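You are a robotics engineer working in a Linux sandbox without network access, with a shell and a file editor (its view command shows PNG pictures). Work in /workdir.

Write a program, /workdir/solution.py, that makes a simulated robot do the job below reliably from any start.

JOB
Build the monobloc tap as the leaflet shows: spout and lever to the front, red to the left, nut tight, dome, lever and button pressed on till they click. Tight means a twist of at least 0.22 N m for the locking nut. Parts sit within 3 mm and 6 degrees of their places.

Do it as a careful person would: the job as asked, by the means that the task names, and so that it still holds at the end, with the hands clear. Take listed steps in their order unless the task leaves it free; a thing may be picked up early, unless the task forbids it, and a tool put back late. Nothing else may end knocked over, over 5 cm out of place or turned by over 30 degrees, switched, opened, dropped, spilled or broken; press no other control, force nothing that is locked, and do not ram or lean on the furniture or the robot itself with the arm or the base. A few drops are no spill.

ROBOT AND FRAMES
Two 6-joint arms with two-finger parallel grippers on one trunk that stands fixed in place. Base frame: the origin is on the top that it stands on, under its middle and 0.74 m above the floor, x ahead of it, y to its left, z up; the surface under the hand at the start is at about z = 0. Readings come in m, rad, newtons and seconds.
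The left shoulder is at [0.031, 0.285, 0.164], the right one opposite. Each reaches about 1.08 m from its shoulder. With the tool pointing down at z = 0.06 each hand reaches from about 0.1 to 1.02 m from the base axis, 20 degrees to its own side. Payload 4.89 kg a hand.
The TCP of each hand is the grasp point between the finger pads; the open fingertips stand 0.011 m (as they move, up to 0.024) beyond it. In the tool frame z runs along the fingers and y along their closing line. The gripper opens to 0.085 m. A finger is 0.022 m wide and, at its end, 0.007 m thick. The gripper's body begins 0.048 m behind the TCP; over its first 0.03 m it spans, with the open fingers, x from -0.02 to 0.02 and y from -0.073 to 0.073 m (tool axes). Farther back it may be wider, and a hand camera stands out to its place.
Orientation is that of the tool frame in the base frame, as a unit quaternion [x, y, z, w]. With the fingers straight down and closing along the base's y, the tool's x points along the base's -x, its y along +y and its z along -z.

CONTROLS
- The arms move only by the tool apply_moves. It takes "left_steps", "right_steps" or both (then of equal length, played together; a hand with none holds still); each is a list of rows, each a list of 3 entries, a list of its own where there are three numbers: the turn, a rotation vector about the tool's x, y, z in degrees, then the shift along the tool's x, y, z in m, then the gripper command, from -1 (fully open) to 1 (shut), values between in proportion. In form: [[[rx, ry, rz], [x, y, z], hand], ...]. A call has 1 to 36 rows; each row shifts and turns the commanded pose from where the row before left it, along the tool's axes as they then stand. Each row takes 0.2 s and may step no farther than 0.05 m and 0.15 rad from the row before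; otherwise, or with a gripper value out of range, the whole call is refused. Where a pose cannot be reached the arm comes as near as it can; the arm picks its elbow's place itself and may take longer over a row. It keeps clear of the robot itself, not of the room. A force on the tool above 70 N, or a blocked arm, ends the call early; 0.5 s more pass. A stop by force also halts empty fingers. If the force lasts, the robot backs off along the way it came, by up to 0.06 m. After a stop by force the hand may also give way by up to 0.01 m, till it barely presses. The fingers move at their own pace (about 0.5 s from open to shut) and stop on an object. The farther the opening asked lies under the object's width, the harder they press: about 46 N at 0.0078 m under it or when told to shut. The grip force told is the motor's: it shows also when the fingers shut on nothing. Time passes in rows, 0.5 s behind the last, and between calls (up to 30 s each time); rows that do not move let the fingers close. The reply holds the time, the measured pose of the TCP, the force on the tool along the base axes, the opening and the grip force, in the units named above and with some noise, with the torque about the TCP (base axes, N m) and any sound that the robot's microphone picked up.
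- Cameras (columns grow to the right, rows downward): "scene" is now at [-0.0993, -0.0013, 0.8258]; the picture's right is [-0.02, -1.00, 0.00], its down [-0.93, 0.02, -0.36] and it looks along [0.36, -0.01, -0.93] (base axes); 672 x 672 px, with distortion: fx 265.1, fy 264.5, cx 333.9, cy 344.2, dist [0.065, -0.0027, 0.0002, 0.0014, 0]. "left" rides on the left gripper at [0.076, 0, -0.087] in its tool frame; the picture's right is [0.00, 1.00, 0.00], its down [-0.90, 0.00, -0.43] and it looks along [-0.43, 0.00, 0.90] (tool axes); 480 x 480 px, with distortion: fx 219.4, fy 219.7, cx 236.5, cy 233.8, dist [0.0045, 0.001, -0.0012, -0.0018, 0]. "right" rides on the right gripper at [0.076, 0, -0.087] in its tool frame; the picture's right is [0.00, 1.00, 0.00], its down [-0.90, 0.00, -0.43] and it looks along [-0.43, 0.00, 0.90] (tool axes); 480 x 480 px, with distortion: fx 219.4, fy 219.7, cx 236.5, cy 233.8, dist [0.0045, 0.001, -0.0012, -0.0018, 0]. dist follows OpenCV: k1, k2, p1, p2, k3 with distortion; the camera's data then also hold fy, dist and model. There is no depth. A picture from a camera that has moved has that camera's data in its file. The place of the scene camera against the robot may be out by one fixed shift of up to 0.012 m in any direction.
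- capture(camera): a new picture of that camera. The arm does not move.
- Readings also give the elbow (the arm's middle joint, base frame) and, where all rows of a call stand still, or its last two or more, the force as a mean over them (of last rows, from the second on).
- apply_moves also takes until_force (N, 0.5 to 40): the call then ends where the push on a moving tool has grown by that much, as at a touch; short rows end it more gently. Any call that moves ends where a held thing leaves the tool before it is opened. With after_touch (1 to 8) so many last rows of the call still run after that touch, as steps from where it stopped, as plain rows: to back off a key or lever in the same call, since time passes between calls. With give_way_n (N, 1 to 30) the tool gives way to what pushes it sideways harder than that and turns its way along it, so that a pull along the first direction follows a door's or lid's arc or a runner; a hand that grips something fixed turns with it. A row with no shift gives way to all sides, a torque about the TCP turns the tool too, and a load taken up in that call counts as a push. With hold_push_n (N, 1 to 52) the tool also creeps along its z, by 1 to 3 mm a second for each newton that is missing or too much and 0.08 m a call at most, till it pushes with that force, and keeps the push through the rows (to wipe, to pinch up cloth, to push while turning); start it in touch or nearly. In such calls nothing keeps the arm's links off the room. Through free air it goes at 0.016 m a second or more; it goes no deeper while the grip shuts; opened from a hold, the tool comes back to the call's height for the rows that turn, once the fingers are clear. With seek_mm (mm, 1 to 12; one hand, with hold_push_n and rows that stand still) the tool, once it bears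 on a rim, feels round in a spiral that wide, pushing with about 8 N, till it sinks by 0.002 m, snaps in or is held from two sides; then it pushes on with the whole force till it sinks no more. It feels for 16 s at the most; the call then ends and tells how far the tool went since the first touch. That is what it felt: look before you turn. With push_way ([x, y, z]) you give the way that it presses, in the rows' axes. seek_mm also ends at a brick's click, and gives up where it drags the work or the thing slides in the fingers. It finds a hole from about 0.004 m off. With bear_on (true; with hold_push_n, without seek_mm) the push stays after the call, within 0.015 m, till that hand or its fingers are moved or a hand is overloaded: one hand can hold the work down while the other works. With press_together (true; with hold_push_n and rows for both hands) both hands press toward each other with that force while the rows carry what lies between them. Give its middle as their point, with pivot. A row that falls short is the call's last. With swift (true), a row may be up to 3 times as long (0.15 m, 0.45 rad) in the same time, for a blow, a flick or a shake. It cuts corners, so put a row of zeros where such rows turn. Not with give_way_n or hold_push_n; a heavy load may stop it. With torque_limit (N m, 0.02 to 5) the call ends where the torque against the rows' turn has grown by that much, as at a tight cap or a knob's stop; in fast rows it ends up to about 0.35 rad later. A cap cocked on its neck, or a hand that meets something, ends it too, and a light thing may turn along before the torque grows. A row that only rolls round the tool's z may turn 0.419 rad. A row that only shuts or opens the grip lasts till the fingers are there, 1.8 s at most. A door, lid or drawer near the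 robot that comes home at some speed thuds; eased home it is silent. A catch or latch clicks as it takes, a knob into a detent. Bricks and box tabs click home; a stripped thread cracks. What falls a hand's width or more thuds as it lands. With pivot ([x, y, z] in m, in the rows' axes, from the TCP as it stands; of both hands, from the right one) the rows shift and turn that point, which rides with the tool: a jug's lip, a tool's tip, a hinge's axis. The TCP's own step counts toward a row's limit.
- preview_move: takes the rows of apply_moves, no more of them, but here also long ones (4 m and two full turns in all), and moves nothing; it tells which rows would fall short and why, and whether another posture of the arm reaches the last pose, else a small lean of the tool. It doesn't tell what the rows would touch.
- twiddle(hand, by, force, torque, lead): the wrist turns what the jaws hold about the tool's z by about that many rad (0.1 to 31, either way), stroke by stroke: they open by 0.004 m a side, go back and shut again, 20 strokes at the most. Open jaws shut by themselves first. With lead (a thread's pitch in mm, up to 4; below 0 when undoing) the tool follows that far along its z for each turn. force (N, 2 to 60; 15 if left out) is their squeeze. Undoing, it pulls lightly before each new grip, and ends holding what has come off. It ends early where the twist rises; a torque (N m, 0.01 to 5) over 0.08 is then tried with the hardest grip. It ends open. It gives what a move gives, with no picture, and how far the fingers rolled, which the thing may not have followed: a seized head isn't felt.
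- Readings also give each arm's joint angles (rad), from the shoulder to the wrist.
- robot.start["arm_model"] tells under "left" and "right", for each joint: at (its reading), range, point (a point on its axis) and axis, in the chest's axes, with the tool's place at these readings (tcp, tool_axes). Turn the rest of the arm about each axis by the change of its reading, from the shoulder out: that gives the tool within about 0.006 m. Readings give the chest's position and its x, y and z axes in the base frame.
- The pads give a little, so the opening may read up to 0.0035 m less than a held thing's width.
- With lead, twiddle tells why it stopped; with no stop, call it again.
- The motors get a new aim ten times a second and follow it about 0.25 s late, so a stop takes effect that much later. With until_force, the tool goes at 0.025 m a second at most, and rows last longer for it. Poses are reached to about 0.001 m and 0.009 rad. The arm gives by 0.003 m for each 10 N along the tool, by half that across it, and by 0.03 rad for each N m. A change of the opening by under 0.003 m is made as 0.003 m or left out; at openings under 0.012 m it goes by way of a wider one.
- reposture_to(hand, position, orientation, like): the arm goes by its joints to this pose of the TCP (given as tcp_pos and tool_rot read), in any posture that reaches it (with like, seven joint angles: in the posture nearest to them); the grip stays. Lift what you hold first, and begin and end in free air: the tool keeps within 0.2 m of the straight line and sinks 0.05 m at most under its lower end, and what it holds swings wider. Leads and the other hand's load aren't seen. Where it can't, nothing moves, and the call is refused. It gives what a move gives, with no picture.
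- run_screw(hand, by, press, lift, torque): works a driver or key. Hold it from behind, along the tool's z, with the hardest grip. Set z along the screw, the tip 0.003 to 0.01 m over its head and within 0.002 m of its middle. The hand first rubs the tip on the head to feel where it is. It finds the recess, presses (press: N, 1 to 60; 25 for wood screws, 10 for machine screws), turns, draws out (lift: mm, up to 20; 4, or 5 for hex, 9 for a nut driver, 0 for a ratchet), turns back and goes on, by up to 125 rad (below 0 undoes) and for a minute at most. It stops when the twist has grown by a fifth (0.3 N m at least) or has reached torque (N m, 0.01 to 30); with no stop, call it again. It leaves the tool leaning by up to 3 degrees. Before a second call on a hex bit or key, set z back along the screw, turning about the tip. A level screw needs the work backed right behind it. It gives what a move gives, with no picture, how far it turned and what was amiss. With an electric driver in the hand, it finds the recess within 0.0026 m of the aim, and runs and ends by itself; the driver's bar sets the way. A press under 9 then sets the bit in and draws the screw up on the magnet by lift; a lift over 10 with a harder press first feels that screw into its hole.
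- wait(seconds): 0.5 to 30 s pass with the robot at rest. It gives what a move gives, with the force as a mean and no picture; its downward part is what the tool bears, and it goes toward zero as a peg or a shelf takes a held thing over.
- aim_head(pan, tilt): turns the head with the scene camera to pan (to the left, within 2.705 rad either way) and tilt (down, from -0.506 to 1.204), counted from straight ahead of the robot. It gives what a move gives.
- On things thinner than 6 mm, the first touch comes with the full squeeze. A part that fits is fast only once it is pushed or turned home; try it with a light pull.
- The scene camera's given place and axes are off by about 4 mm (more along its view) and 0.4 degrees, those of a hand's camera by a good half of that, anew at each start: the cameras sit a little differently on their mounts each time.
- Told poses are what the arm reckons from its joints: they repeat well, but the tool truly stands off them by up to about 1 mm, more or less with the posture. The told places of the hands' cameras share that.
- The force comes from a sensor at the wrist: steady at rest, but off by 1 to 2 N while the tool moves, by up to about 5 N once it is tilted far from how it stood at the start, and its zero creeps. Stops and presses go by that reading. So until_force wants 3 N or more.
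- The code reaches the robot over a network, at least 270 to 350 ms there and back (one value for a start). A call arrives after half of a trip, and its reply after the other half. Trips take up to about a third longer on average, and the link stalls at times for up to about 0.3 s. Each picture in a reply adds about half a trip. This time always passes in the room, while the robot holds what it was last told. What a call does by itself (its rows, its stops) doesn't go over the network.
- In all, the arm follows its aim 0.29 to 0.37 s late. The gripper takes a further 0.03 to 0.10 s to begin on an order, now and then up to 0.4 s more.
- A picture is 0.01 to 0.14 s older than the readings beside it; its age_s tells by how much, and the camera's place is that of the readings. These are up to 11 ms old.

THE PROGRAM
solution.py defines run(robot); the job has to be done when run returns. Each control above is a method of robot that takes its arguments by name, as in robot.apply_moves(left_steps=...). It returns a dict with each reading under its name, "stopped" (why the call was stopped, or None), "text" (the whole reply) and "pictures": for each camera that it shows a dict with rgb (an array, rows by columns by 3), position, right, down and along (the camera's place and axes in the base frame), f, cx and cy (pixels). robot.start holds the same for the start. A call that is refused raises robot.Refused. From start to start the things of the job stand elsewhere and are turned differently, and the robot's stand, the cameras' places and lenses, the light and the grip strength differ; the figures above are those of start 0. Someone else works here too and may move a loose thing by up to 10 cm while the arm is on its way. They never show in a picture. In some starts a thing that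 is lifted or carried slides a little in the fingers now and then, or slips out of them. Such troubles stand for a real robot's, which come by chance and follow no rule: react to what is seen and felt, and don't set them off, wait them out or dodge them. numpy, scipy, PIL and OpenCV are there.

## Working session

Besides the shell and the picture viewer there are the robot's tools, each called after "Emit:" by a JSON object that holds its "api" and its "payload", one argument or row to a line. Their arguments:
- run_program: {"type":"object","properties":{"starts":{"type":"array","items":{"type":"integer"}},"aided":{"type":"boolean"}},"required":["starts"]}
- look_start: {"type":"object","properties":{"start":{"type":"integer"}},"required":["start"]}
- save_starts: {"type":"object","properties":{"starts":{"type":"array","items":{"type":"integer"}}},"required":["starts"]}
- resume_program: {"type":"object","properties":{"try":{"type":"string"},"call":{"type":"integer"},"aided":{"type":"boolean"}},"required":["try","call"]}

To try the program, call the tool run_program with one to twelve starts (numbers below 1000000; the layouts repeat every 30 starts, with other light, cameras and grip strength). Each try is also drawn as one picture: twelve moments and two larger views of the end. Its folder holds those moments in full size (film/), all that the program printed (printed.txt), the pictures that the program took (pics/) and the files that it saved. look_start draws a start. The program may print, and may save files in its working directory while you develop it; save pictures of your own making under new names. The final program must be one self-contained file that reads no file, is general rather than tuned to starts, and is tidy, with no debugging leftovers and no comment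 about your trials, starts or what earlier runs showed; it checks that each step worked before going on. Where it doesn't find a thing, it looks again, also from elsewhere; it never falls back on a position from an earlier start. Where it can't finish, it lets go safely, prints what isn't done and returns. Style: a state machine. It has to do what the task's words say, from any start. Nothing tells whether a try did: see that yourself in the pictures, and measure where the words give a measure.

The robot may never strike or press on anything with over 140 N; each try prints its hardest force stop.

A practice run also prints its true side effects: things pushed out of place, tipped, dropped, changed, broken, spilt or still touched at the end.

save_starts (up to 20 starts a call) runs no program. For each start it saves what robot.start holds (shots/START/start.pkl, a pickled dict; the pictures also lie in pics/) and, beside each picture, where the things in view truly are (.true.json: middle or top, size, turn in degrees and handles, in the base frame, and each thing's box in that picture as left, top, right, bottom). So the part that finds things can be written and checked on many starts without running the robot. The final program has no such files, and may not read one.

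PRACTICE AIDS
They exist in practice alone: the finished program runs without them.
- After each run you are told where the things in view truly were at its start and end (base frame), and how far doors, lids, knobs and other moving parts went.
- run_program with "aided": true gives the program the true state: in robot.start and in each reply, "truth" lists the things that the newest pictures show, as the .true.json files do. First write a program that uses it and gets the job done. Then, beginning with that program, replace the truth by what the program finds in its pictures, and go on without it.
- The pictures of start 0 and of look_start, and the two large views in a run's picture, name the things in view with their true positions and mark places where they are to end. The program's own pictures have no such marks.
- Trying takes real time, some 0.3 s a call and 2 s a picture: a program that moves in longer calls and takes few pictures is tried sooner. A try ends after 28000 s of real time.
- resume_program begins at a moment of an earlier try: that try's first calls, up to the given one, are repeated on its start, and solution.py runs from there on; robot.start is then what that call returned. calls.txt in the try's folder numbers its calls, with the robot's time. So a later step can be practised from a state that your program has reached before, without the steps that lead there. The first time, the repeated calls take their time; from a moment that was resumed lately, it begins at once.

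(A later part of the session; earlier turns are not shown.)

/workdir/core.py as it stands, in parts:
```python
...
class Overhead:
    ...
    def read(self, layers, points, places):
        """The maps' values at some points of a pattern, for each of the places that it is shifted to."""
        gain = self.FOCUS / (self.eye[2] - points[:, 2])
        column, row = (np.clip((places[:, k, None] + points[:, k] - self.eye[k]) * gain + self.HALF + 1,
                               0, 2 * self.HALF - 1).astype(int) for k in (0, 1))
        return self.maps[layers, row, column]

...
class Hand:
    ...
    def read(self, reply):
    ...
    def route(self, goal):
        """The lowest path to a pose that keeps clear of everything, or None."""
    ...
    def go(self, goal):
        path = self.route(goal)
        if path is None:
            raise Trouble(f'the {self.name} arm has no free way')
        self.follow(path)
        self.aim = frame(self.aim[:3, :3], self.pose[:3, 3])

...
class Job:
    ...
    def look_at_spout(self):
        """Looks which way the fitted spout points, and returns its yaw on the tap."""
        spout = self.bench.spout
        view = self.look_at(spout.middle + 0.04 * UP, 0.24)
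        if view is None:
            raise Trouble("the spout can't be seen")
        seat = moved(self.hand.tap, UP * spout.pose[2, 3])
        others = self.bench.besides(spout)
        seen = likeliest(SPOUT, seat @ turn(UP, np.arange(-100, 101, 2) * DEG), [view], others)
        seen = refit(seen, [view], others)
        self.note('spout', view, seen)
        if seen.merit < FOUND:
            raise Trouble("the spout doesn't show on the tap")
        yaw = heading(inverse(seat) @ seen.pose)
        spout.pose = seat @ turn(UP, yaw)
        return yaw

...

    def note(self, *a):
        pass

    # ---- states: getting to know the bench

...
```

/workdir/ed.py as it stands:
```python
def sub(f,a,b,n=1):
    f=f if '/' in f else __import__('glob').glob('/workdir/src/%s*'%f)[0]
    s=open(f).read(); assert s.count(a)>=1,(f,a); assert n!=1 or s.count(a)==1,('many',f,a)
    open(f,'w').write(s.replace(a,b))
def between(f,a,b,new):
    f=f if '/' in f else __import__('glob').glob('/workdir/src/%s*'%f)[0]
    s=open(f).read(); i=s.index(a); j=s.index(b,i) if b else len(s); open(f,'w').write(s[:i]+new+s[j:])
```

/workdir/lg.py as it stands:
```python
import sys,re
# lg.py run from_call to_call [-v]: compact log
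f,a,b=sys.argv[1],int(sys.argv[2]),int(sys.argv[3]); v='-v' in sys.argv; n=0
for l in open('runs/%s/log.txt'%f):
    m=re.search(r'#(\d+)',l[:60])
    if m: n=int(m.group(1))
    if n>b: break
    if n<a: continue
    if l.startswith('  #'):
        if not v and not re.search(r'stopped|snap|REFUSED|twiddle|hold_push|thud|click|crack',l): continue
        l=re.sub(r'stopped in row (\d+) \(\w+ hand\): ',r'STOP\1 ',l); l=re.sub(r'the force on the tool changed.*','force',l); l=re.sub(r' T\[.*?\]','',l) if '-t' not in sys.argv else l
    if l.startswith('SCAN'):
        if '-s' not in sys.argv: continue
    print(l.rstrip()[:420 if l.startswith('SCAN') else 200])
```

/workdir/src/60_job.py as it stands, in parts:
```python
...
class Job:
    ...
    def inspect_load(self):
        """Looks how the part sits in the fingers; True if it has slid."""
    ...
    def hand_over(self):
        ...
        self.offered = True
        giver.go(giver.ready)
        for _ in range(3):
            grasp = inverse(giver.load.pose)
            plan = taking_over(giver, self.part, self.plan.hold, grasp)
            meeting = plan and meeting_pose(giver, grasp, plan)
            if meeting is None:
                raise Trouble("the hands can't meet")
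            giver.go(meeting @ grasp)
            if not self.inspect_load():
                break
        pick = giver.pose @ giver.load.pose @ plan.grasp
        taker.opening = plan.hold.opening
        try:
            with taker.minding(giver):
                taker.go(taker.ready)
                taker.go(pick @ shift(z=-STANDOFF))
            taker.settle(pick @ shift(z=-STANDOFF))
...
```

```bash
cd /workdir && cat sm.py | head -30; ./py sm.py 023_start101 0 400 | cut -c1-220 | head -120; cat dev/drop.py dev/flip.py
```

```text
import sys,re
# sm.py run from to: states, takes, sets, prints only
f,a,b=sys.argv[1],int(sys.argv[2]),int(sys.argv[3]); n=0
for l in open('runs/%s/log.txt'%f):
    m=re.search(r'#(\d+)',l[:60])
    if m: n=int(m.group(1))
    if n>b: break
    if n<a: continue
    if l.startswith('=='): st=l.split()[1]; cur=' '.join(l.split('#')[0].split()[2:]); continue
    if l.startswith('SCAN'):
        key={'ring':'base' if cur.startswith('base') else 'ring'}.get(cur.split()[-1] if cur else '',cur.split()[-1] if cur else '')
        if st=='approach' and '-a' not in sys.argv: continue
        print('#%d %s'%(n,st),re.match(r'SCAN (\[.*?\])',l).group(1),*re.findall(key+r'\(.*?\)',l),*re.findall(r'TRUE\(.*?\)',l))
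    elif l.startswith('TAKE'): print('#%d TAKE'%n,*re.findall(r'\w+\(.*?\)',l)[1:])
    elif l.startswith('INSPECT'):
        T=re.findall(r'\w+\(.*?\)',l); print('#%d %s'%(n,st),l.split()[1],T[0],*([T[1],'SLID'] if ' True' in l else []),*T[2:])
    elif re.match('PRINT|DROP|EXAM|Trace',l) or 'thud' in l or 'blocked' in l: print('#%d'%n,l.strip()[:170])
#23 calibrate [pic1 pic2 pic3 pic4] base(269.2 114.9 4.8 y-0.2 t0.0 m0.71)
#28 TAKE base(271.3 115.7 4.9 y4.4 t0.0 m0.54)
#35 bring pic13 base(329.7 -84.4 155.0 y-5.2 t0.2 m0.00)
#42 EXAMINE pic14 base(329.2 -85.4 42.3 y-5.2 t0.1 m0.48) 0.0373
#46 TAKE ring(187.3 189.6 3.7 y0.2 t0.0 m0.52)
#51 bring pic17 ring(330.0 -85.0 154.2 y-5.2 t0.1 m0.00)
#56 EXAMINE pic18 ring(328.5 -84.6 51.3 y-5.3 t0.1 m0.62) 0.0473
#63 TAKE spout(247.5 -232.9 53.0 y-23.1 t0.6 m0.64 L)
#70 bring pic21 spout(253.8 -87.2 194.4 y0.1 t0.3 m0.00) spout(248.1 -86.9 181.4 y0.9 t2.5 m0.42) SLID
#72 bring pic22 spout(254.9 -85.8 194.7 y-0.1 t0.1 m0.00)
#79 bring pic23 spout(254.6 -85.9 195.5 y-0.0 t0.0 m0.00) spout(268.0 -85.8 233.0 y178.3 t116.7 m0.59) SLID
#81 set_down pic24 spout(189.7 89.9 113.8 y-151.6 t114.1 m0.00)
#85 set_down [pic25] spout(191.9 89.1 26.0 y30.0 t19.3 m0.60 L)
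#88 locate [pic26] spout(191.8 89.9 25.5 y30.4 t18.7 m0.59 L)
#92 locate [pic27 pic28] spout(192.9 89.4 24.2 y30.9 t20.2 m0.61 L)
#97 TAKE spout(190.9 90.4 24.8 y29.0 t19.7 m0.54 L)
#104 bring pic31 spout(252.5 -86.9 193.7 y-0.3 t0.1 m0.00) spout(247.7 -87.9 183.3 y-0.3 t3.0 m0.40) SLID
#106 bring pic32 spout(254.8 -85.2 195.6 y-0.3 t0.1 m0.00) spout(249.9 -85.6 188.1 y0.1 t0.6 m0.38) SLID
#108 bring pic33 spout(253.1 -84.6 195.3 y-0.3 t0.1 m0.00)
#114 bring pic34 spout(254.5 -85.6 196.1 y0.0 t0.2 m0.00) spout(262.2 -85.7 200.9 y1.2 t20.7 m0.42) SLID
#116 set_down pic35 spout(218.6 90.2 46.2 y1.7 t18.9 m0.00)
#120 set_down [pic36] spout(219.7 89.6 26.1 y1.0 t19.3 m0.62 L)
#122 locate [pic37] spout(220.1 91.2 23.8 y-0.4 t19.6 m0.56 L)
#126 locate [pic38 pic39] spout(219.6 91.2 26.1 y-0.4 t19.1 m0.61 L)
#131 TAKE spout(218.6 90.3 27.5 y0.2 t17.5 m0.59 L)
#137 bring pic42 spout(254.1 -84.4 194.5 y0.2 t0.3 m0.00)
#144 EXAMINE pic43 spout(252.9 -83.3 100.3 y-1.4 t0.1 m0.59) 0.0554
#149 TAKE ring(225.4 305.3 3.5 y-0.2 t0.0 m0.62)
#155 set_down pic46 ring(218.7 119.9 22.8 y-45.1 t0.2 m0.00)
#159 set_down [pic47] ring(218.8 120.2 4.0 y-0.1 t0.0 m0.82)
#163 TAKE ring(219.3 119.5 3.8 y0.0 t0.0 m0.51)
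#167 bring pic50 ring(328.7 -85.8 152.6 y9.7 t0.3 m0.00)
#174 EXAMINE pic51 ring(329.4 -85.2 109.3 y9.9 t0.1 m0.52) 0.1053
#188 TAKE cartridge(221.6 -48.2 32.1 y58.8 t0.2 m0.42)
#193 bring pic55 cartridge(330.1 -85.6 182.3 y0.3 t0.2 m0.00)
#199 EXAMINE pic56 cartridge(330.0 -85.9 132.1 y-0.9 t0.1 m0.69) 0.0991
#209 TAKE nut(309.0 197.8 12.6 y28.3 t0.1 m0.58)
#213 bring pic59 nut(330.1 -85.8 195.9 y-5.2 t0.1 m0.00)
#219 EXAMINE pic60 nut(329.7 -85.2 137.8 y-4.6 t0.1 m0.55) 0.1248
#233 TAKE dome(382.2 329.3 17.3 y-16.6 t0.0 m0.49)
#240 bring pic63 dome(328.4 -84.8 201.4 y-50.0 t0.2 m0.00)
#247 EXAMINE pic64 dome(329.6 -85.1 134.3 y-49.8 t0.1 m0.64) 0.1168
#257 TAKE lever(366.3 -381.4 17.6 y85.4 t0.1 m0.64)
#263 bring pic67 lever(294.0 -86.0 201.6 y0.1 t0.3 m0.00)
#272 EXAMINE pic68 lever(294.7 -85.6 168.5 y-0.0 t0.1 m0.63) 0.1507
#285 TAKE button(255.8 -346.9 4.4 y-26.2 t0.0 m0.55)
#290 set_down pic71 button(369.9 -390.7 22.7 y-44.8 t0.2 m0.00) button(372.0 -391.1 20.0 y-46.7 t20.2 m0.54) SLID
#292 set_down pic72 button(369.9 -389.3 24.8 y-45.0 t0.1 m0.00) button(369.6 -389.4 33.1 y-45.2 t0.8 m0.60) SLID
#294 set_down pic73 button(370.1 -390.4 31.5 y-45.3 t0.1 m0.00) button(369.6 -390.4 32.7 y-46.0 t12.0 m0.62) SLID
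#298 set_down [pic74] button(366.8 -391.0 4.5 y-45.1 t0.0 m0.65)
#302 TAKE button(367.7 -390.7 4.5 y-44.4 t0.0 m0.49)
#308 bring pic77 button(329.1 -85.2 208.4 y-0.1 t0.3 m0.00) button(330.1 -85.3 205.8 y-0.1 t4.5 m0.51) SLID
#310 bring pic78 button(330.1 -86.0 208.4 y-0.1 t0.3 m0.00)
#315 EXAMINE pic79 button(330.0 -86.0 180.8 y-3.3 t0.1 m0.61) 0.1763
#334 PRINT The tap is built.
# practice only: drops each part once on purpose, to exercise finding and righting
_CAP=1250
_bring=Job.bring; _dropped=set()
def _dropping(self):
    h=self.hand
    if self.part.name in _dropped or self.part.name=='upper bearing ring': return _bring(self)
    _dropped.add(self.part.name)
    rng=np.random.default_rng(int(abs(self.robot.start['left_tcp_pos'][0]*1e6+self.robot.start['pictures']['scene']['f']*1e3))+len(_dropped))
    pitch=rng.choice([30,50,70,90,110])*DEG
    for k in range(200):
        spot=np.array([rng.uniform(.25,.48),h.side*rng.uniform(-.05,.3),rng.uniform(.08,.16)+.06*(self.part.shape is SPOUT)])
        if cKDTree(np.vstack([o.skin for o in self.bench])[:,:2]).query(spot[:2])[0]<(.03 if k<150 else 0): continue
        pose=moved(turn(UP,rng.uniform(-3.1,3.1))@turn(Y,pitch*(1 if k<100 else .6))@HAND_DOWN,spot); P=Posture(h.side,pose)
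        if h.body_gaps(P,.085)[0]>.01 and h.bench_gaps(P,.085,h.load)[0]>.03 and h.route(pose) is not None: break
    else: return _bring(self)
    h.go(pose); h.load=None; h.grip(.085); _w('DROPPED',self.part.name,'pitch %.0f'%(180-tilt(pose)/DEG),_f(spot))
    raise Lost('dropped on purpose')
Job.bring=_dropping
# practice only: sets some parts down upside down first, to exercise the hand-over
_CAP=1000
_flipped=set(); _FL=('base ring','locking nut','dome','lever','button'); _F=turn(X,np.pi)
_bring0,_take0=Job.bring,Job.take
def _taking(self):
    if self.part.name=='button' and 'button' not in _flipped and self.plan.spin is not None: self.plan.grasp=self.plan.grasp@shift(z=-.0035)
    return _take0(self)
def _flipping(self):
    global meeting_pose
    if self.part.name in _flipped or self.part.name not in _FL: return _bring0(self)
    _flipped.add(self.part.name); g0,m0=Hold.grasps,meeting_pose
    Hold.grasps=lambda s,**k: g0(s,leans=(180,),depths=np.linspace(min(s.depth,3) if self.part.name=='base ring' else s.depth,1.5,4))
    def m1(giver,grasp,plan):
        p=m0(giver,_F@grasp,replace(plan,grasp=_F@plan.grasp)); return None if p is None else p@_F
    meeting_pose=m1
    try: r=self.hand_over(); _w('FLIPPED',self.part.name); return r
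    finally: Hold.grasps,meeting_pose=g0,m0
Job.bring,Job.take=_flipping,_taking
```

```bash
cd /workdir && cp -r src src_bak_023 && cat > build.py <<'EOF'
import glob,sys,re
parts=[open(f).read() for f in sorted(glob.glob('/workdir/src/*.py'))]
txt=''.join(parts).rstrip()+'\n'
open('/workdir/core.py','w').write(txt)
if len(sys.argv)==1:   # final build: no note hooks
    txt=txt.replace("    def note(self, *a):\n        pass\n\n","")
    txt=''.join(l for l in txt.splitlines(True) if not l.lstrip().startswith('self.note('))
    assert 'note(' not in txt
for f in sys.argv[1:]: txt+='\n\n'+open(f).read()
open('/workdir/solution.py','w').write(txt)
EOF
python3 build.py dev/spy.py dev/flip.py && tail -3 solution.py
```

```text
    try: r=self.hand_over(); _w('FLIPPED',self.part.name); return r
    finally: Hold.grasps,meeting_pose=g0,m0
Job.bring,Job.take=_flipping,_taking
```

Emit:
{"api": "run_program", "payload": {
  "starts": [7,19],
  "aided": true
}}

```text
start 7: the program ran to its end; ended at 1580 s after 624 calls; force stops 0; side effects: none; picture: runs/024_start7/film.png
truly, at the start (base frame, m): chrome base ring middle [0.217, 0.024, 0.005], turned -8.0 degrees; bearing ring middle [0.482, -0.003, 0.004], turned -163.0 degrees; bearing ring middle [0.451, 0.271, 0.004], turned -17.0 degrees; swivel spout middle [0.366, -0.127, 0.056], turned -81.0 degrees; tap cartridge middle [0.238, 0.242, 0.033], turned -176.0 degrees; locking nut middle [0.365, 0.328, 0.013], turned -67.0 degrees; chrome dome middle [0.41, 0.448, 0.018], turned 121.0 degrees; tap lever middle [0.459, -0.347, 0.018], turned -111.0 degrees; red and blue button middle [0.28, -0.259, 0.005], turned -120.0 degrees; leaflet middle [0.654, 0.011, 0.133], turned -90.0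 degrees; spout rest middle [0.366, -0.127, 0.031], turned -81.0 degrees
truly, at the end (base frame, m): chrome base ring middle [0.38, 0.015, 0.043], turned -135.0 degrees; swivel spout middle [0.303, 0.015, 0.102], turned -90.0 degrees; chrome dome middle [0.38, 0.015, 0.132], turned -87.0 degrees; tap lever middle [0.343, 0.015, 0.168], turned -90.0 degrees; red and blue button middle [0.38, 0.015, 0.181], turned -91.0 degrees
[259] locking nut: it slipped out of the fingers
[491] lever: it slipped out of the fingers
[624] The tap is built.

start 19: the program ran to its end; ended at 1496 s after 566 calls; force stops 0; side effects: none; picture: runs/024_start19/film.png
truly, at the start (base frame, m): chrome base ring middle [0.212, -0.053, 0.005], turned 65.0 degrees; bearing ring middle [0.228, 0.37, 0.004], turned 150.0 degrees; bearing ring middle [0.281, 0.103, 0.004], turned -19.0 degrees; swivel spout middle [0.386, -0.184, 0.056], turned -89.0 degrees; tap cartridge middle [0.565, 0.363, 0.033], turned 5.0 degrees; locking nut middle [0.337, 0.213, 0.013], turned 9.0 degrees; chrome dome middle [0.456, 0.181, 0.018], turned -82.0 degrees; tap lever middle [0.401, -0.379, 0.018], turned -105.0 degrees; red and blue button middle [0.171, -0.246, 0.005], turned -24.0 degrees; leaflet middle [0.629, -0.058, 0.133], turned -89.0 degrees; spout rest middle [0.385, -0.184, 0.031], turned -89.0 degrees; mixer tap carton middle [0.655, -0.465, 0.035], turned -93.0 degrees
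truly, at the end (base frame, m): chrome base ring middle [0.38, -0.035, 0.043], turned 54.0 degrees; bearing ring middle [0.38, -0.035, 0.111], turned 85.0 degrees; bearing ring middle [0.38, -0.035, 0.052], turned -21.0 degrees; swivel spout middle [0.303, -0.036, 0.102], turned -89.0 degrees; chrome dome middle [0.38, -0.035, 0.132], turned 54.0 degrees; tap lever middle [0.344, -0.035, 0.168], turned -90.0 degrees; red and blue button middle [0.38, -0.035, 0.181], turned -91.0 degrees; mixer tap carton middle [0.655, -0.465, 0.035], turned -93.0 degrees
[502] button: the right arm has no free way
[537] button: it sits wrongly and is taken off again
[566] The tap is built.
```

```bash
cd /workdir && ./py sm.py 024_start19 470 570 | cut -c1-220; ./py lg.py 024_start19 490 545 | cut -c1-200
```

```text
#473 EXAMINE pic105 lever(345.0 -35.0 170.4 y0.1 t0.2 m0.66) 0.1526 TRUE(344 -35 169 y0 t0)
#483 TAKE button(171.1 -245.5 4.4 y66.5 t0.0 m0.53) TRUE(171 -246 5 y66 t0)
#487 set_down pic108 button(159.5 -119.9 23.0 y105.3 t0.0 m0.00) TRUE(159 -120 23 y105 t0)
#491 set_down [pic109] button(160.0 -120.1 4.5 y106.4 t0.0 m0.64) TRUE(159 -120 5 y105 t0)
#496 TAKE button(159.4 -119.8 4.5 y105.1 t0.0 m0.51) TRUE(159 -120 5 y105 t0)
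#501 hand_over pic112 button(292.6 -2.4 377.0 y-139.9 t114.7 m0.00) button(292.3 -0.9 378.7 y-141.0 t115.4 m0.49) SLID TRUE(293 -2 378 y42 t115)
#501 PRINT button: the right arm has no free way
#504 set_down pic113 button(249.9 58.5 24.4 y0.3 t0.3 m0.00) button(251.5 60.2 26.1 y0.0 t2.8 m0.45) SLID TRUE(250 59 27 y-1 t1)
#506 set_down pic114 button(250.0 59.9 25.6 y-0.0 t0.1 m0.00) TRUE(249 59 26 y0 t4)
#510 set_down [pic115] button(249.3 59.6 4.5 y-1.0 t0.0 m0.64) TRUE(249 59 5 y-1 t0)
#512 locate [pic116] button(248.4 59.2 4.5 y2.5 t0.0 m0.62) TRUE(249 59 5 y-1 t0)
#516 locate [pic117 pic118] button(249.3 59.9 4.4 y-0.5 t0.0 m0.65) TRUE(249 59 5 y-1 t0)
#522 TAKE button(248.5 59.1 4.4 y-0.6 t0.0 m0.43) TRUE(249 59 5 y-1 t0)
#529 bring pic121 button(380.4 -35.2 208.2 y0.5 t0.1 m0.00) button(380.2 -35.2 208.0 y0.3 t5.4 m0.44) SLID TRUE(380 -35 208 y0 t0)
#531 bring pic122 button(379.2 -35.7 209.2 y0.6 t0.2 m0.00) TRUE(380 -36 210 y1 t6)
#536 EXAMINE pic123 button(380.0 -35.4 181.0 y12.0 t0.2 m0.51) 0.1765 TRUE(380 -35 182 y13 t0)
#537 PRINT button: it sits wrongly and is taken off again
#542 TAKE button(381.1 -33.2 181.0 y13.5 t0.2 m0.45) TRUE(380 -35 182 y13 t0)
#548 bring pic126 button(380.8 -34.8 208.1 y-0.1 t0.5 m0.00) button(380.1 -34.8 208.8 y-0.2 t4.8 m0.54) SLID TRUE(379 -36 209 y-1 t0)
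#550 bring pic127 button(380.6 -35.4 209.4 y-0.0 t0.3 m0.00) TRUE(380 -36 209 y0 t5)
#556 EXAMINE pic128 button(380.5 -34.3 182.5 y-0.9 t0.2 m0.60) 0.1780 TRUE(380 -35 182 y-1 t0)
#566 PRINT The tap is built.
== approach button #492 cpu211
== take button #494 cpu211
TAKE button(159.9 -119.9 4.5 y105.5 t0.0 m0.63) button(159.4 -119.8 4.5 y105.1 t0.0 m0.51) pic111 TRUE(159 -120 5 y105 t0)
== hand_over button #499 cpu211
INSPECT pic112 button(292.6 -2.4 377.0 y-139.9 t114.7 m0.00) button(292.3 -0.9 378.7 y-141.0 t115.4 m0.49) True TRUE(293 -2 378 y42 t115)
PRINT button: the right arm has no free way
== recover button #502 cpu213
== set_down button #503 cpu213
INSPECT pic113 button(249.9 58.5 24.4 y0.3 t0.3 m0.00) button(251.5 60.2 26.1 y0.0 t2.8 m0.45) True TRUE(250 59 27 y-1 t1)
INSPECT pic114 button(250.0 59.9 25.6 y-0.0 t0.1 m0.00) button(249.5 59.9 25.4 y-0.2 t0.5 m0.43) False TRUE(249 59 26 y0 t4)
  #508 t1381  r5 {'until_force': 4} -> 247.4 58.2 29.8 F[0.0, -1.1, 1.6] w17.6  STOP5 force
== locate button #511 cpu220
== approach button #517 cpu228
== take button #520 cpu228
TAKE button(248.3 59.1 4.4 y-0.8 t0.0 m0.60) button(248.5 59.1 4.4 y-0.6 t0.0 m0.43) pic120 TRUE(249 59 5 y-1 t0)
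== bring button #528 cpu228
INSPECT pic121 button(380.4 -35.2 208.2 y0.5 t0.1 m0.00) button(380.2 -35.2 208.0 y0.3 t5.4 m0.44) True TRUE(380 -35 208 y0 t0)
INSPECT pic122 button(379.2 -35.7 209.2 y0.6 t0.2 m0.00) button(381.1 -36.6 207.1 y0.5 t1.0 m0.41) False TRUE(380 -36 210 y1 t6)
== insert button #532 cpu230
  #533 t1440  l7 {'until_force': 5} -> 377.4 -34.3 205.2 F[0.2, 0.0, 0.3] w17.6  STOP7 force
FELT True 0.1788 TRUE(380 -36 210 y1 t6)
== examine button #535 cpu230
EXAMINE pic123 button(380.0 -35.4 181.0 y12.0 t0.2 m0.51) 0.1765 TRUE(380 -35 182 y13 t0)
== take_off button #537 cpu230
PRINT button: it sits wrongly and is taken off again
== approach button #537 cpu230
== take button #540 cpu230
TAKE button(380.3 -34.4 181.0 y12.6 t0.2 m0.58) button(381.1 -33.2 181.0 y13.5 t0.2 m0.45) pic125 TRUE(380 -35 182 y13 t0)
```

```bash
cd /workdir && cat > /tmp/e1.py <<'EOF'
from ed import *
sub('60',"""            giver.go(meeting @ grasp)
            if not self.inspect_load():""","""            if giver.route(meeting @ grasp) is None:
                giver.go(giver.ready)
            giver.go(meeting @ grasp)
            if not self.inspect_load():""")
EOF
PYTHONPATH=/workdir:$PYTHONPATH python3 /tmp/e1.py; grep -n "giver.route" src/60_job.py; grep -h "EXAMINE.*button" runs/023_start*/log.txt; python3 build.py dev/spy.py dev/drop.py
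```

```text
327:            if giver.route(meeting @ grasp) is None:
EXAMINE pic81 button(378.4 65.9 186.2 y-2.9 t0.1 m0.53) 0.1817 
EXAMINE pic79 button(330.0 -86.0 180.8 y-3.3 t0.1 m0.61) 0.1763 
EXAMINE pic73 button(279.4 -35.0 182.9 y0.6 t0.1 m0.55) 0.1784 
EXAMINE pic61 button(379.4 -33.2 182.5 y-0.6 t0.1 m0.55) 0.1780 
EXAMINE pic56 button(330.0 -35.2 183.1 y0.3 t0.1 m0.58) 0.1786 
EXAMINE pic58 button(279.5 -86.0 181.4 y-2.7 t0.1 m0.60) 0.1769 
EXAMINE pic72 button(329.1 -83.3 182.0 y0.5 t0.1 m0.61) 0.1775 
EXAMINE pic53 button(380.8 -35.9 183.9 y1.0 t0.1 m0.55) 0.1794 
```

Emit:
{"api": "run_program", "payload": {
  "starts": [9,22,24,26],
  "aided": true
}}

```text
start 9: the program ran to its end; ended at 1791 s after 802 calls; force stops 0; side effects: none; picture: runs/025_start9/film.png
truly, at the start (base frame, m): chrome base ring middle [0.255, 0.16, 0.005], turned 79.0 degrees; bearing ring middle [0.215, 0.027, 0.004], turned 95.0 degrees; bearing ring middle [0.232, 0.275, 0.004], turned -176.0 degrees; swivel spout middle [0.426, -0.184, 0.033], turned 141.0 degrees; tap cartridge middle [0.174, -0.063, 0.033], turned -22.0 degrees; locking nut middle [0.432, 0.173, 0.013], turned 56.0 degrees; chrome dome middle [0.556, 0.303, 0.018], turned 81.0 degrees; tap lever middle [0.319, -0.388, 0.018], turned -64.0 degrees; red and blue button middle [0.283, -0.293, 0.005], turned -174.0 degrees; leaflet middle [0.656, -0.043, 0.133], turned -90.0 degrees; spout rest middle [0.418, -0.217, 0.031], turned -85.0 degrees
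truly, at the end (base frame, m): chrome base ring middle [0.38, -0.035, 0.043], turned 136.0 degrees; bearing ring middle [0.38, -0.034, 0.052], turned -143.0 degrees; bearing ring middle [0.38, -0.035, 0.11], turned 112.0 degrees; swivel spout middle [0.303, -0.035, 0.102], turned -90.0 degrees; tap cartridge middle [0.38, -0.035, 0.133], turned -89.0 degrees; locking nut middle [0.38, -0.035, 0.134], turned -4.0 degrees; chrome dome middle [0.38, -0.035, 0.132], turned 62.0 degrees; tap lever middle [0.343, -0.035, 0.168], turned -89.0 degrees; red and blue button middle [0.38, -0.035, 0.181], turned -90.0 degrees; mixer tap carton middle [0.655, -0.465, 0.035], turned -93.0 degrees
[41] base ring: dropped on purpose
[73] lower bearing ring: dropped on purpose
[118] spout: dropped on purpose
[134] spout: it slipped out of the fingers
[154] spout: it slipped out of the fingers
[169] spout: it slipped out of the fingers
[269] cartridge: dropped on purpose
[344] cartridge: it doesn't show anywhere
[400] cartridge: it doesn't show anywhere
[450] cartridge: it doesn't show anywhere
[512] cartridge: it doesn't show anywhere
[582] locking nut: dropped on purpose
[626] dome: dropped on purpose
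[695] lever: it slipped out of the fingers
[737] button: dropped on purpose
[802] The tap is built.

start 22: the program ran to its end; ended at 2077 s after 989 calls; force stops 0; side effects: none; picture: runs/025_start22/film.png
truly, at the start (base frame, m): chrome base ring middle [0.296, 0.121, 0.005], turned -2.0 degrees; bearing ring middle [0.178, 0.107, 0.004], turned 130.0 degrees; bearing ring middle [0.333, 0.234, 0.004], turned -159.0 degrees; swivel spout middle [0.415, -0.243, 0.028], turned -36.0 degrees; tap cartridge middle [0.464, 0.162, 0.033], turned 30.0 degrees; locking nut middle [0.38, 0.119, 0.013], turned -89.0 degrees; chrome dome middle [0.473, 0.281, 0.018], turned 92.0 degrees; tap lever middle [0.28, -0.387, 0.018], turned -79.0 degrees; red and blue button middle [0.233, -0.222, 0.005], turned -125.0 degrees; leaflet middle [0.664, -0.035, 0.133], turned -90.0 degrees; spout rest middle [0.413, -0.236, 0.031], turned -91.0 degrees
truly, at the end (base frame, m): chrome base ring middle [0.38, -0.035, 0.043], turned 111.0 degrees; swivel spout middle [0.303, -0.035, 0.102], turned -90.0 degrees; chrome dome middle [0.38, -0.035, 0.132], turned -19.0 degrees; tap lever middle [0.344, -0.035, 0.168], turned -90.0 degrees; red and blue button middle [0.38, -0.035, 0.181], turned -92.0 degrees
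[35] base ring: dropped on purpose
[168] base ring: it doesn't show anywhere
[305] base ring: it doesn't show anywhere
[360] base ring: it doesn't show anywhere
[467] lower bearing ring: dropped on purpose
[508] spout: dropped on purpose
[634] cartridge: dropped on purpose
[698] locking nut: dropped on purpose
[748] locking nut: it slipped out of the fingers
[791] dome: dropped on purpose
[870] lever: it slipped out of the fingers
[912] button: dropped on purpose
[958] button: it sits wrongly and is taken off again
[989] The tap is built.

start 24: the program ran to its end; ended at 1417 s after 587 calls; force stops 0; side effects: none; picture: runs/025_start24/film.png
truly, at the start (base frame, m): chrome base ring middle [0.227, 0.077, 0.005], turned 19.0 degrees; bearing ring middle [0.117, -0.163, 0.004], turned 87.0 degrees; bearing ring middle [0.182, 0.168, 0.004], turned 74.0 degrees; swivel spout middle [0.317, -0.227, 0.056], turned -69.0 degrees; tap cartridge middle [0.335, 0.215, 0.033], turned -104.0 degrees; locking nut middle [0.223, 0.281, 0.013], turned -152.0 degrees; chrome dome middle [0.45, 0.32, 0.018], turned -11.0 degrees; tap lever middle [0.349, -0.42, 0.018], turned -82.0 degrees; red and blue button middle [0.25, -0.362, 0.005], turned -121.0 degrees; leaflet middle [0.564, -0.085, 0.133], turned -90.0 degrees; spout rest middle [0.317, -0.227, 0.031], turned -69.0 degrees
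truly, at the end (base frame, m): chrome base ring middle [0.28, -0.085, 0.043], turned 137.0 degrees; bearing ring middle [0.28, -0.085, 0.11], turned 70.0 degrees; bearing ring middle [0.28, -0.085, 0.052], turned 40.0 degrees; swivel spout middle [0.203, -0.085, 0.102], turned -90.0 degrees; chrome dome middle [0.28, -0.085, 0.132], turned -63.0 degrees; tap lever middle [0.243, -0.085, 0.168], turned -90.0 degrees; red and blue button middle [0.28, -0.085, 0.181], turned -92.0 degrees; mixer tap carton middle [0.555, -0.515, 0.035], turned -93.0 degrees
[37] base ring: dropped on purpose
[70] lower bearing ring: dropped on purpose
[109] spout: dropped on purpose
[217] cartridge: dropped on purpose
[296] locking nut: dropped on purpose
[380] dome: dropped on purpose
[444] lever: it slipped out of the fingers
[509] button: dropped on purpose
[587] The tap is built.

start 26: the program ran to its end; ended at 1013 s after 387 calls; force stops 0; side effects: none; picture: runs/025_start26/film.png
truly, at the start (base frame, m): chrome base ring middle [0.061, 0.176, 0.005], turned -151.0 degrees; bearing ring middle [0.413, 0.006, 0.004], turned -68.0 degrees; bearing ring middle [0.448, 0.09, 0.004], turned -162.0 degrees; swivel spout middle [0.34, -0.247, 0.056], turned -78.0 degrees; tap cartridge middle [0.173, 0.076, 0.033], turned 68.0 degrees; locking nut middle [0.319, 0.206, 0.013], turned -66.0 degrees; chrome dome middle [0.351, 0.391, 0.018], turned 85.0 degrees; tap lever middle [0.439, -0.442, 0.018], turned 56.0 degrees; red and blue button middle [0.2, -0.34, 0.005], turned -9.0 degrees; leaflet middle [0.599, -0.126, 0.133], turned -89.0 degrees
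truly, at the end (base frame, m): chrome base ring middle [0.33, -0.085, 0.043], turned -160.0 degrees; bearing ring middle [0.33, -0.085, 0.052], turned 94.0 degrees; bearing ring middle [0.33, -0.085, 0.11], turned -166.0 degrees; swivel spout middle [0.253, -0.085, 0.102], turned -90.0 degrees; tap cartridge middle [0.249, 0.09, 0.033], turned 149.0 degrees; locking nut middle [0.319, 0.206, 0.013], turned -66.0 degrees; chrome dome middle [0.351, 0.391, 0.018], turned 85.0 degrees; tap lever middle [0.439, -0.442, 0.018], turned 56.0 degrees; red and blue button middle [0.2, -0.34, 0.005], turned -9.0 degrees; mixer tap carton middle [0.605, -0.515, 0.035], turned -93.0 degrees
[48] base ring: dropped on purpose
[108] lower bearing ring: dropped on purpose
[143] spout: dropped on purpose
[230] cartridge: it slipped out of the fingers
[387] Not done: cartridge, locking nut, dome, lever, button
```

```bash
cd /workdir && ./py sm.py 025_start26 205 400 | cut -c1-220 | head -90; grep -n "^==" runs/025_start26/log.txt | tail -72 | awk '{printf "%s ", $2} END {print ""}'
```

```text
examine approach take recover locate approach approach take set_down locate approach approach approach approach approach approach approach approach approach approach approach approach approach approach approach approach approach approach approach approach approach approach approach approach approach approach approach approach approach approach approach approach approach approach approach approach approach approach approach approach approach approach approach approach approach approach approach approach approach approach approach approach approach approach approach approach approach approach approach approach give_up recover Traceback (most recent call last):
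  File "/workdir/sm.py", line 11, in <module>
    key={'ring':'base' if cur.startswith('base') else 'ring'}.get(cur.split()[-1] if cur else '',cur.split()[-1] if cur else '')
                          ^^^
NameError: name 'cur' is not defined. Did you mean: 'chr'?
```

```bash
cd /workdir && ./py sm.py 025_start9 262 560 | cut -c1-200 | head -100; echo; ./py sm.py 025_start22 30 440 | cut -c1-200 | head -120
```

```text
#263 TAKE cartridge(174.2 -61.5 33.6 y67.8 t0.1 m0.48) TRUE(174 -63 33 y68 t0)
#269 #269 t641  r2  -> 274.4 -97.7 133.6 F[3.1, 1.4, -1.1] T[0.12, 0.19, 0.43] w84.8 thud
#269 DROPPED cartridge pitch 70 [0.2740 -0.0983 0.1341]
#269 PRINT cartridge: dropped on purpose
#271 locate [pic80] cartridge(269.8 -51.4 18.1 y-86.1 t83.3 m0.38 L) TRUE(267 -59 31 y-79 t46)
#275 locate [pic81 pic82] cartridge(271.9 -55.0 16.3 y-154.0 t66.2 m0.27 L) TRUE(267 -59 31 y-79 t46)
#277 locate [pic83] cartridge(264.0 -54.5 18.5 y120.8 t90.3 m0.32 L) TRUE(267 -59 31 y-79 t46)
#281 locate [pic84 pic85] cartridge(271.7 -55.1 17.2 y-154.6 t63.3 m0.28 L) TRUE(267 -59 31 y-79 t46)
#283 locate [pic86] TRUE(267 -59 31 y-79 t46)
#287 locate [pic87] TRUE(267 -59 31 y-79 t46)
#289 locate [pic88] cartridge(263.2 -51.4 18.0 y-25.9 t88.9 m0.31 L) TRUE(267 -59 31 y-79 t46)
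#293 locate [pic89 pic90] TRUE(267 -59 31 y-79 t46)
#296 locate [pic91] TRUE(267 -59 31 y-79 t46)
#298 locate [pic92] TRUE(267 -59 31 y-79 t46)
#304 locate [pic93] TRUE(267 -59 31 y-79 t46)
#316 locate [pic94] TRUE(267 -59 31 y-79 t46)
#319 locate [pic95] TRUE(267 -59 31 y-79 t46)
#322 locate [pic96] TRUE(267 -59 31 y-79 t46)
#327 locate [pic97] TRUE(267 -59 31 y-79 t46)
#339 locate [pic98] TRUE(267 -59 31 y-79 t46)
#343 locate [pic99] TRUE(267 -59 31 y-79 t46)
#343 PRINT cartridge: it doesn't show anywhere
#347 locate [pic100] cartridge(267.1 -58.4 33.0 y-87.5 t0.0 m0.26) TRUE(267 -59 31 y-79 t46)
#351 locate [pic101 pic102] cartridge(266.4 -56.8 13.1 y-168.5 t74.2 m0.28 L) TRUE(267 -59 31 y-79 t46)
#353 locate [pic103] cartridge(265.5 -47.8 17.2 y110.5 t94.4 m0.27 L) TRUE(267 -59 31 y-79 t46)
#357 locate [pic104 pic105] TRUE(267 -59 31 y-79 t46)
#359 locate [pic106] TRUE(267 -59 31 y-79 t46)
#361 locate [pic107] cartridge(265.5 -48.0 18.9 y-91.5 t89.5 m0.32 L) TRUE(267 -59 31 y-79 t46)
#365 locate [pic108 pic109] cartridge(265.3 -57.3 16.5 y-174.5 t69.2 m0.28 L) TRUE(267 -59 31 y-79 t46)
#367 locate [pic110] cartridge(263.0 -54.6 19.1 y-37.5 t87.8 m0.29 L) TRUE(267 -59 31 y-79 t46)
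#371 locate [pic111 pic112] TRUE(267 -59 31 y-79 t46)
#374 locate [pic113] TRUE(267 -59 31 y-79 t46)
#376 locate [pic114] TRUE(267 -59 31 y-79 t46)
#380 locate [pic115] TRUE(267 -59 31 y-79 t46)
#384 locate [pic116] TRUE(267 -59 31 y-79 t46)
#387 locate [pic117] TRUE(267 -59 31 y-79 t46)
#390 locate [pic118] TRUE(267 -59 31 y-79 t46)
#393 locate [pic119] TRUE(267 -59 31 y-79 t46)
#397 locate [pic120] TRUE(267 -59 31 y-79 t46)
#399 locate [pic121] TRUE(267 -59 31 y-79 t46)
#399 PRINT cartridge: it doesn't show anywhere
#403 locate [pic122] TRUE(267 -59 31 y-79 t46)
#405 locate [pic123] TRUE(267 -59 31 y-79 t46)
#407 locate [pic124] cartridge(270.2 -54.8 18.1 y-153.6 t89.9 m0.28 L) TRUE(267 -59 31 y-79 t46)
#411 locate [pic125 pic126] cartridge(272.0 -54.5 15.3 y-153.4 t67.3 m0.27 L) TRUE(267 -59 31 y-79 t46)
#415 locate [pic127] TRUE(267 -59 31 y-79 t46)
#417 locate [pic128] cartridge(263.9 -54.0 18.8 y-143.4 t80.7 m0.41 L) TRUE(267 -59 31 y-79 t46)
#421 locate [pic129 pic130] cartridge(264.8 -57.5 21.7 y177.7 t66.0 m0.27 L) TRUE(267 -59 31 y-79 t46)
#424 locate [pic131] TRUE(267 -59 31 y-79 t46)
#426 locate [pic132] TRUE(267 -59 31 y-79 t46)
#430 locate [pic133] TRUE(267 -59 31 y-79 t46)
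#434 locate [pic134] TRUE(267 -59 31 y-79 t46)
#437 locate [pic135] TRUE(267 -59 31 y-79 t46)
#440 locate [pic136] TRUE(267 -59 31 y-79 t46)
#443 locate [pic137] TRUE(267 -59 31 y-79 t46)
#447 locate [pic138] TRUE(267 -59 31 y-79 t46)
#449 locate [pic139] TRUE(267 -59 31 y-79 t46)
#449 PRINT cartridge: it doesn't show anywhere
#453 locate [pic140] cartridge(266.6 -58.2 33.0 y-85.3 t0.0 m0.26) TRUE(267 -59 31 y-79 t46)
#457 locate [pic141 pic142] cartridge(267.1 -56.7 16.1 y-168.5 t66.0 m0.31 L) TRUE(267 -59 31 y-79 t46)
#471 TAKE cartridge(268.8 -59.1 16.3 y-175.2 t68.0 m0.14 L) TRUE(273 -67 17 y-78 t90)
#476 locate [pic147] TRUE(273 -67 17 y-78 t90)
#478 locate [pic148] TRUE(273 -67 17 y-78 t90)
#482 locate [pic149] TRUE(273 -67 17 y-78 t90)
#484 locate [pic150] TRUE(273 -67 17 y-78 t90)
#486 locate [pic151] TRUE(273 -67 17 y-78 t90)
#489 locate [pic152] TRUE(273 -67 17 y-78 t90)
#491 locate [pic153] TRUE(273 -67 17 y-78 t90)
#493 locate [pic154] TRUE(273 -67 17 y-78 t90)
#496 locate [pic155] TRUE(273 -67 17 y-78 t90)
#500 locate [pic156] TRUE(273 -67 17 y-78 t90)
#502 locate [pic157] TRUE(273 -67 17 y-78 t90)
#505 locate [pic158] TRUE(273 -67 17 y-78 t90)
#509 locate [pic159] TRUE(273 -67 17 y-78 t90)
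#511 locate [pic160] TRUE(273 -67 17 y-78 t90)
#511 PRINT cartridge: it doesn't show anywhere
#514 locate [pic161] cartridge(272.7 -67.8 16.4 y-157.4 t89.6 m0.59 L) TRUE(273 -67 17 y-78 t90)
#520 locate [pic162 pic163] cartridge(272.7 -67.7 16.9 y-174.7 t90.9 m0.56 L) TRUE(273 -67 17 y-78 t90)
#529 TAKE cartridge(272.8 -65.1 18.1 y-167.7 t88.9 m0.64 L) TRUE(273 -67 17 y-78 t90)
#537 set_down pic167 cartridge(219.8 -90.4 51.6 y165.0 t0.1 m0.00) TRUE(219 -92 54 y-105 t1)
#541 set_down [pic168] cartridge(219.3 -91.2 33.0 y-103.8 t0.1 m0.54) TRUE(219 -91 33 y-105 t0)
#543 locate [pic169] cartridge(219.2 -90.8 33.0 y-19.9 t0.1 m0.59) TRUE(219 -91 33 y-105 t0)
#547 locate [pic170 pic171] cartridge(219.5 -90.6 33.3 y-105.2 t0.1 m0.57) TRUE(219 -91 33 y-105 t0)
#552 TAKE cartridge(220.0 -90.3 33.3 y-105.3 t0.1 m0.44) TRUE(219 -91 33 y-105 t0)
#559 bring pic174 cartridge(380.0 -35.0 184.1 y0.0 t0.3 m0.00) TRUE(379 -35 184 y0 t0)

#35 #35 t91  l2  -> 393.9 255.8 144.3 F[-2.8, -2.4, -4.0] T[-0.23, 0.62, -0.22] w85.2 thud
#35 DROPPED base ring pitch 90 [0.3932 0.2556 0.1447]
#35 PRINT base ring: dropped on purpose
#37 locate [pic13] TRUE(379 252 29 y-165 t90)
#39 locate [pic14] base(317.8 -8.9 29.0 y3.8 t68.8 m0.45 L) TRUE(379 252 29 y-165 t90)
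#43 locate [pic15 pic16] TRUE(379 252 29 y-165 t90)
#45 locate [pic17] TRUE(379 252 29 y-165 t90)
#49 locate [pic18] TRUE(379 252 29 y-165 t90)
#51 locate [pic19] TRUE(379 252 29 y-165 t90)
#55 locate [pic20] TRUE(379 252 29 y-165 t90)
#57 locate [pic21] base(318.5 -31.8 29.0 y3.3 t69.6 m0.51 L) TRUE(379 252 29 y-165 t90)
#61 locate [pic22 pic23] TRUE(379 252 29 y-165 t90)
#63 locate [pic24] base(390.4 -113.2 28.6 y-83.8 t67.4 m0.31 L) TRUE(379 252 29 y-165 t90)
#68 locate [pic25 pic26] TRUE(379 252 29 y-165 t90)
#73 locate [pic27] base(92.5 372.2 28.4 y174.8 t85.6 m0.45 L) TRUE(379 252 29 y-165 t90)
#109 locate [pic28 pic29] TRUE(379 252 29 y-165 t90)
#111 locate [pic30] base(317.0 -27.0 28.6 y0.5 t66.4 m0.39 L) TRUE(379 252 29 y-165 t90)
#115 locate [pic31 pic32] base(306.0 -207.4 29.4 y169.4 t93.4 m0.42 L) TRUE(379 252 29 y-165 t90)
#122 locate [pic34] TRUE(379 252 29 y-165 t90)
#124 locate [pic35] TRUE(379 252 29 y-165 t90)
#126 locate [pic36] TRUE(379 252 29 y-165 t90)
#130 locate [pic37] TRUE(379 252 29 y-165 t90)
#132 locate [pic38] TRUE(379 252 29 y-165 t90)
#136 locate [pic39] TRUE(379 252 29 y-165 t90)
#140 locate [pic40] TRUE(379 252 29 y-165 t90)
#143 locate [pic41] TRUE(379 252 29 y-165 t90)
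#145 locate [pic42] TRUE(379 252 29 y-165 t90)
#147 locate [pic43] TRUE(379 252 29 y-165 t90)
#151 locate [pic44] TRUE(379 252 29 y-165 t90)
#163 locate [pic45] TRUE(379 252 29 y-165 t90)
#167 locate [pic46] TRUE(379 252 29 y-165 t90)
#167 PRINT base ring: it doesn't show anywhere
#173 locate [pic47] base(317.1 -33.8 27.4 y-4.6 t66.7 m0.38 L) TRUE(379 252 29 y-165 t90)
#177 locate [pic48 pic49] base(306.8 -210.9 28.4 y12.3 t72.6 m0.28 L) TRUE(379 252 29 y-165 t90)
#179 locate [pic50] base(319.1 -58.6 27.9 y2.8 t97.5 m0.28 L) TRUE(379 252 29 y-165 t90)
#183 locate [pic51 pic52] base(433.1 19.0 28.4 y4.3 t69.0 m0.34 L) TRUE(379 252 29 y-165 t90)
#188 locate [pic54] TRUE(379 252 29 y-165 t90)
#190 locate [pic55] TRUE(379 252 29 y-165 t90)
#192 locate [pic56] TRUE(379 252 29 y-165 t90)
#194 locate [pic57] TRUE(379 252 29 y-165 t90)
#196 locate [pic58] TRUE(379 252 29 y-165 t90)
#198 locate [pic59] TRUE(379 252 29 y-165 t90)
#204 locate [pic60] TRUE(379 252 29 y-165 t90)
#208 locate [pic61] TRUE(379 252 29 y-165 t90)
#210 locate [pic62] TRUE(379 252 29 y-165 t90)
#213 locate [pic63] TRUE(379 252 29 y-165 t90)
#215 locate [pic64] TRUE(379 252 29 y-165 t90)
#246 locate [pic65] TRUE(379 252 29 y-165 t90)
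#304 locate [pic66] TRUE(379 252 29 y-165 t90)
#304 PRINT base ring: it doesn't show anywhere
#309 locate [pic67] base(513.4 -234.5 28.6 y4.7 t71.6 m0.47 L) TRUE(379 252 29 y-165 t90)
#313 locate [pic68 pic69] TRUE(379 252 29 y-165 t90)
#315 locate [pic70] base(347.9 -108.2 28.3 y-89.4 t70.1 m0.37 L) TRUE(379 252 29 y-165 t90)
#315 locate [pic70] base(347.9 -108.2 28.3 y-89.4 t70.1 m0.37 L) TRUE(379 252 29 y-165 t90)
#320 locate [pic72] TRUE(379 252 29 y-165 t90)
#322 locate [pic73] TRUE(379 252 29 y-165 t90)
#326 locate [pic74] TRUE(379 252 29 y-165 t90)
#328 locate [pic75] TRUE(379 252 29 y-165 t90)
#332 locate [pic76] TRUE(379 252 29 y-165 t90)
#335 locate [pic77] TRUE(379 252 29 y-165 t90)
#338 locate [pic78] TRUE(379 252 29 y-165 t90)
#341 locate [pic79] TRUE(379 252 29 y-165 t90)
#346 locate [pic80] TRUE(379 252 29 y-165 t90)
#350 locate [pic81] TRUE(379 252 29 y-165 t90)
#353 locate [pic82] TRUE(379 252 29 y-165 t90)
#355 locate [pic83] TRUE(379 252 29 y-165 t90)
#359 locate [pic84] TRUE(379 252 29 y-165 t90)
#359 PRINT base ring: it doesn't show anywhere
#362 locate [pic85] base(-12.2 7.8 5.0 y-180.0 t180.0 m0.28) TRUE(379 252 29 y-165 t90)
#372 locate [pic86 pic87] TRUE(379 252 29 y-165 t90)
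#374 locate [pic88] base(375.1 261.2 29.1 y-67.2 t90.5 m0.49 L) TRUE(379 252 29 y-165 t90)
#378 locate [pic89 pic90] base(379.7 247.4 29.8 y-38.0 t91.9 m0.36 L) TRUE(379 252 29 y-165 t90)
#383 TAKE base(376.2 251.3 28.9 y-126.3 t86.4 m0.46 L) TRUE(379 252 29 y-165 t90)
#392 set_down pic93 base(369.8 360.2 23.8 y-75.4 t0.1 m0.00) base(369.6 360.1 29.7 y-74.5 t20.6 m0.55) SLID TRUE(370 359 21 y-29 t178)
#394 set_down pic94 base(369.6 360.4 30.8 y-105.3 t0.2 m0.00) TRUE(371 362 22 y-61 t157)
#398 set_down [pic95] base(370.2 359.9 5.1 y-0.3 t180.0 m0.53)
#400 locate [pic96] base(369.8 359.9 5.0 y180.0 t180.0 m0.64)
#404 locate [pic97 pic98] base(370.3 360.5 5.2 y-1.2 t180.0 m0.70)
#408 TAKE base(370.4 361.1 5.2 y-1.0 t180.0 m0.48)
#413 hand_over pic101 base(292.6 -3.3 378.3 y-104.0 t115.0 m0.00) TRUE(294 -5 377 y-147 t115)
#428 set_down pic102 base(220.6 -118.3 23.2 y-30.5 t0.3 m0.00) base(222.0 -117.0 25.1 y-30.4 t0.8 m0.56) SLID TRUE(221 -118 26 y-147 t0)
#430 set_down pic103 base(220.5 -120.1 27.1 y-30.4 t0.4 m0.00) TRUE(220 -121 28 y-147 t1)
#434 set_down [pic104] base(219.8 -120.9 5.0 y-0.1 t0.0 m0.69) TRUE(220 -121 5 y-147 t0)
#436 locate [pic105] base(219.3 -121.4 5.0 y-0.0 t0.0 m0.76) TRUE(220 -121 5 y-147 t0)
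#440 locate [pic106 pic107] base(219.7 -120.8 4.6 y-179.2 t0.0 m0.68) TRUE(220 -121 5 y-147 t0)
```

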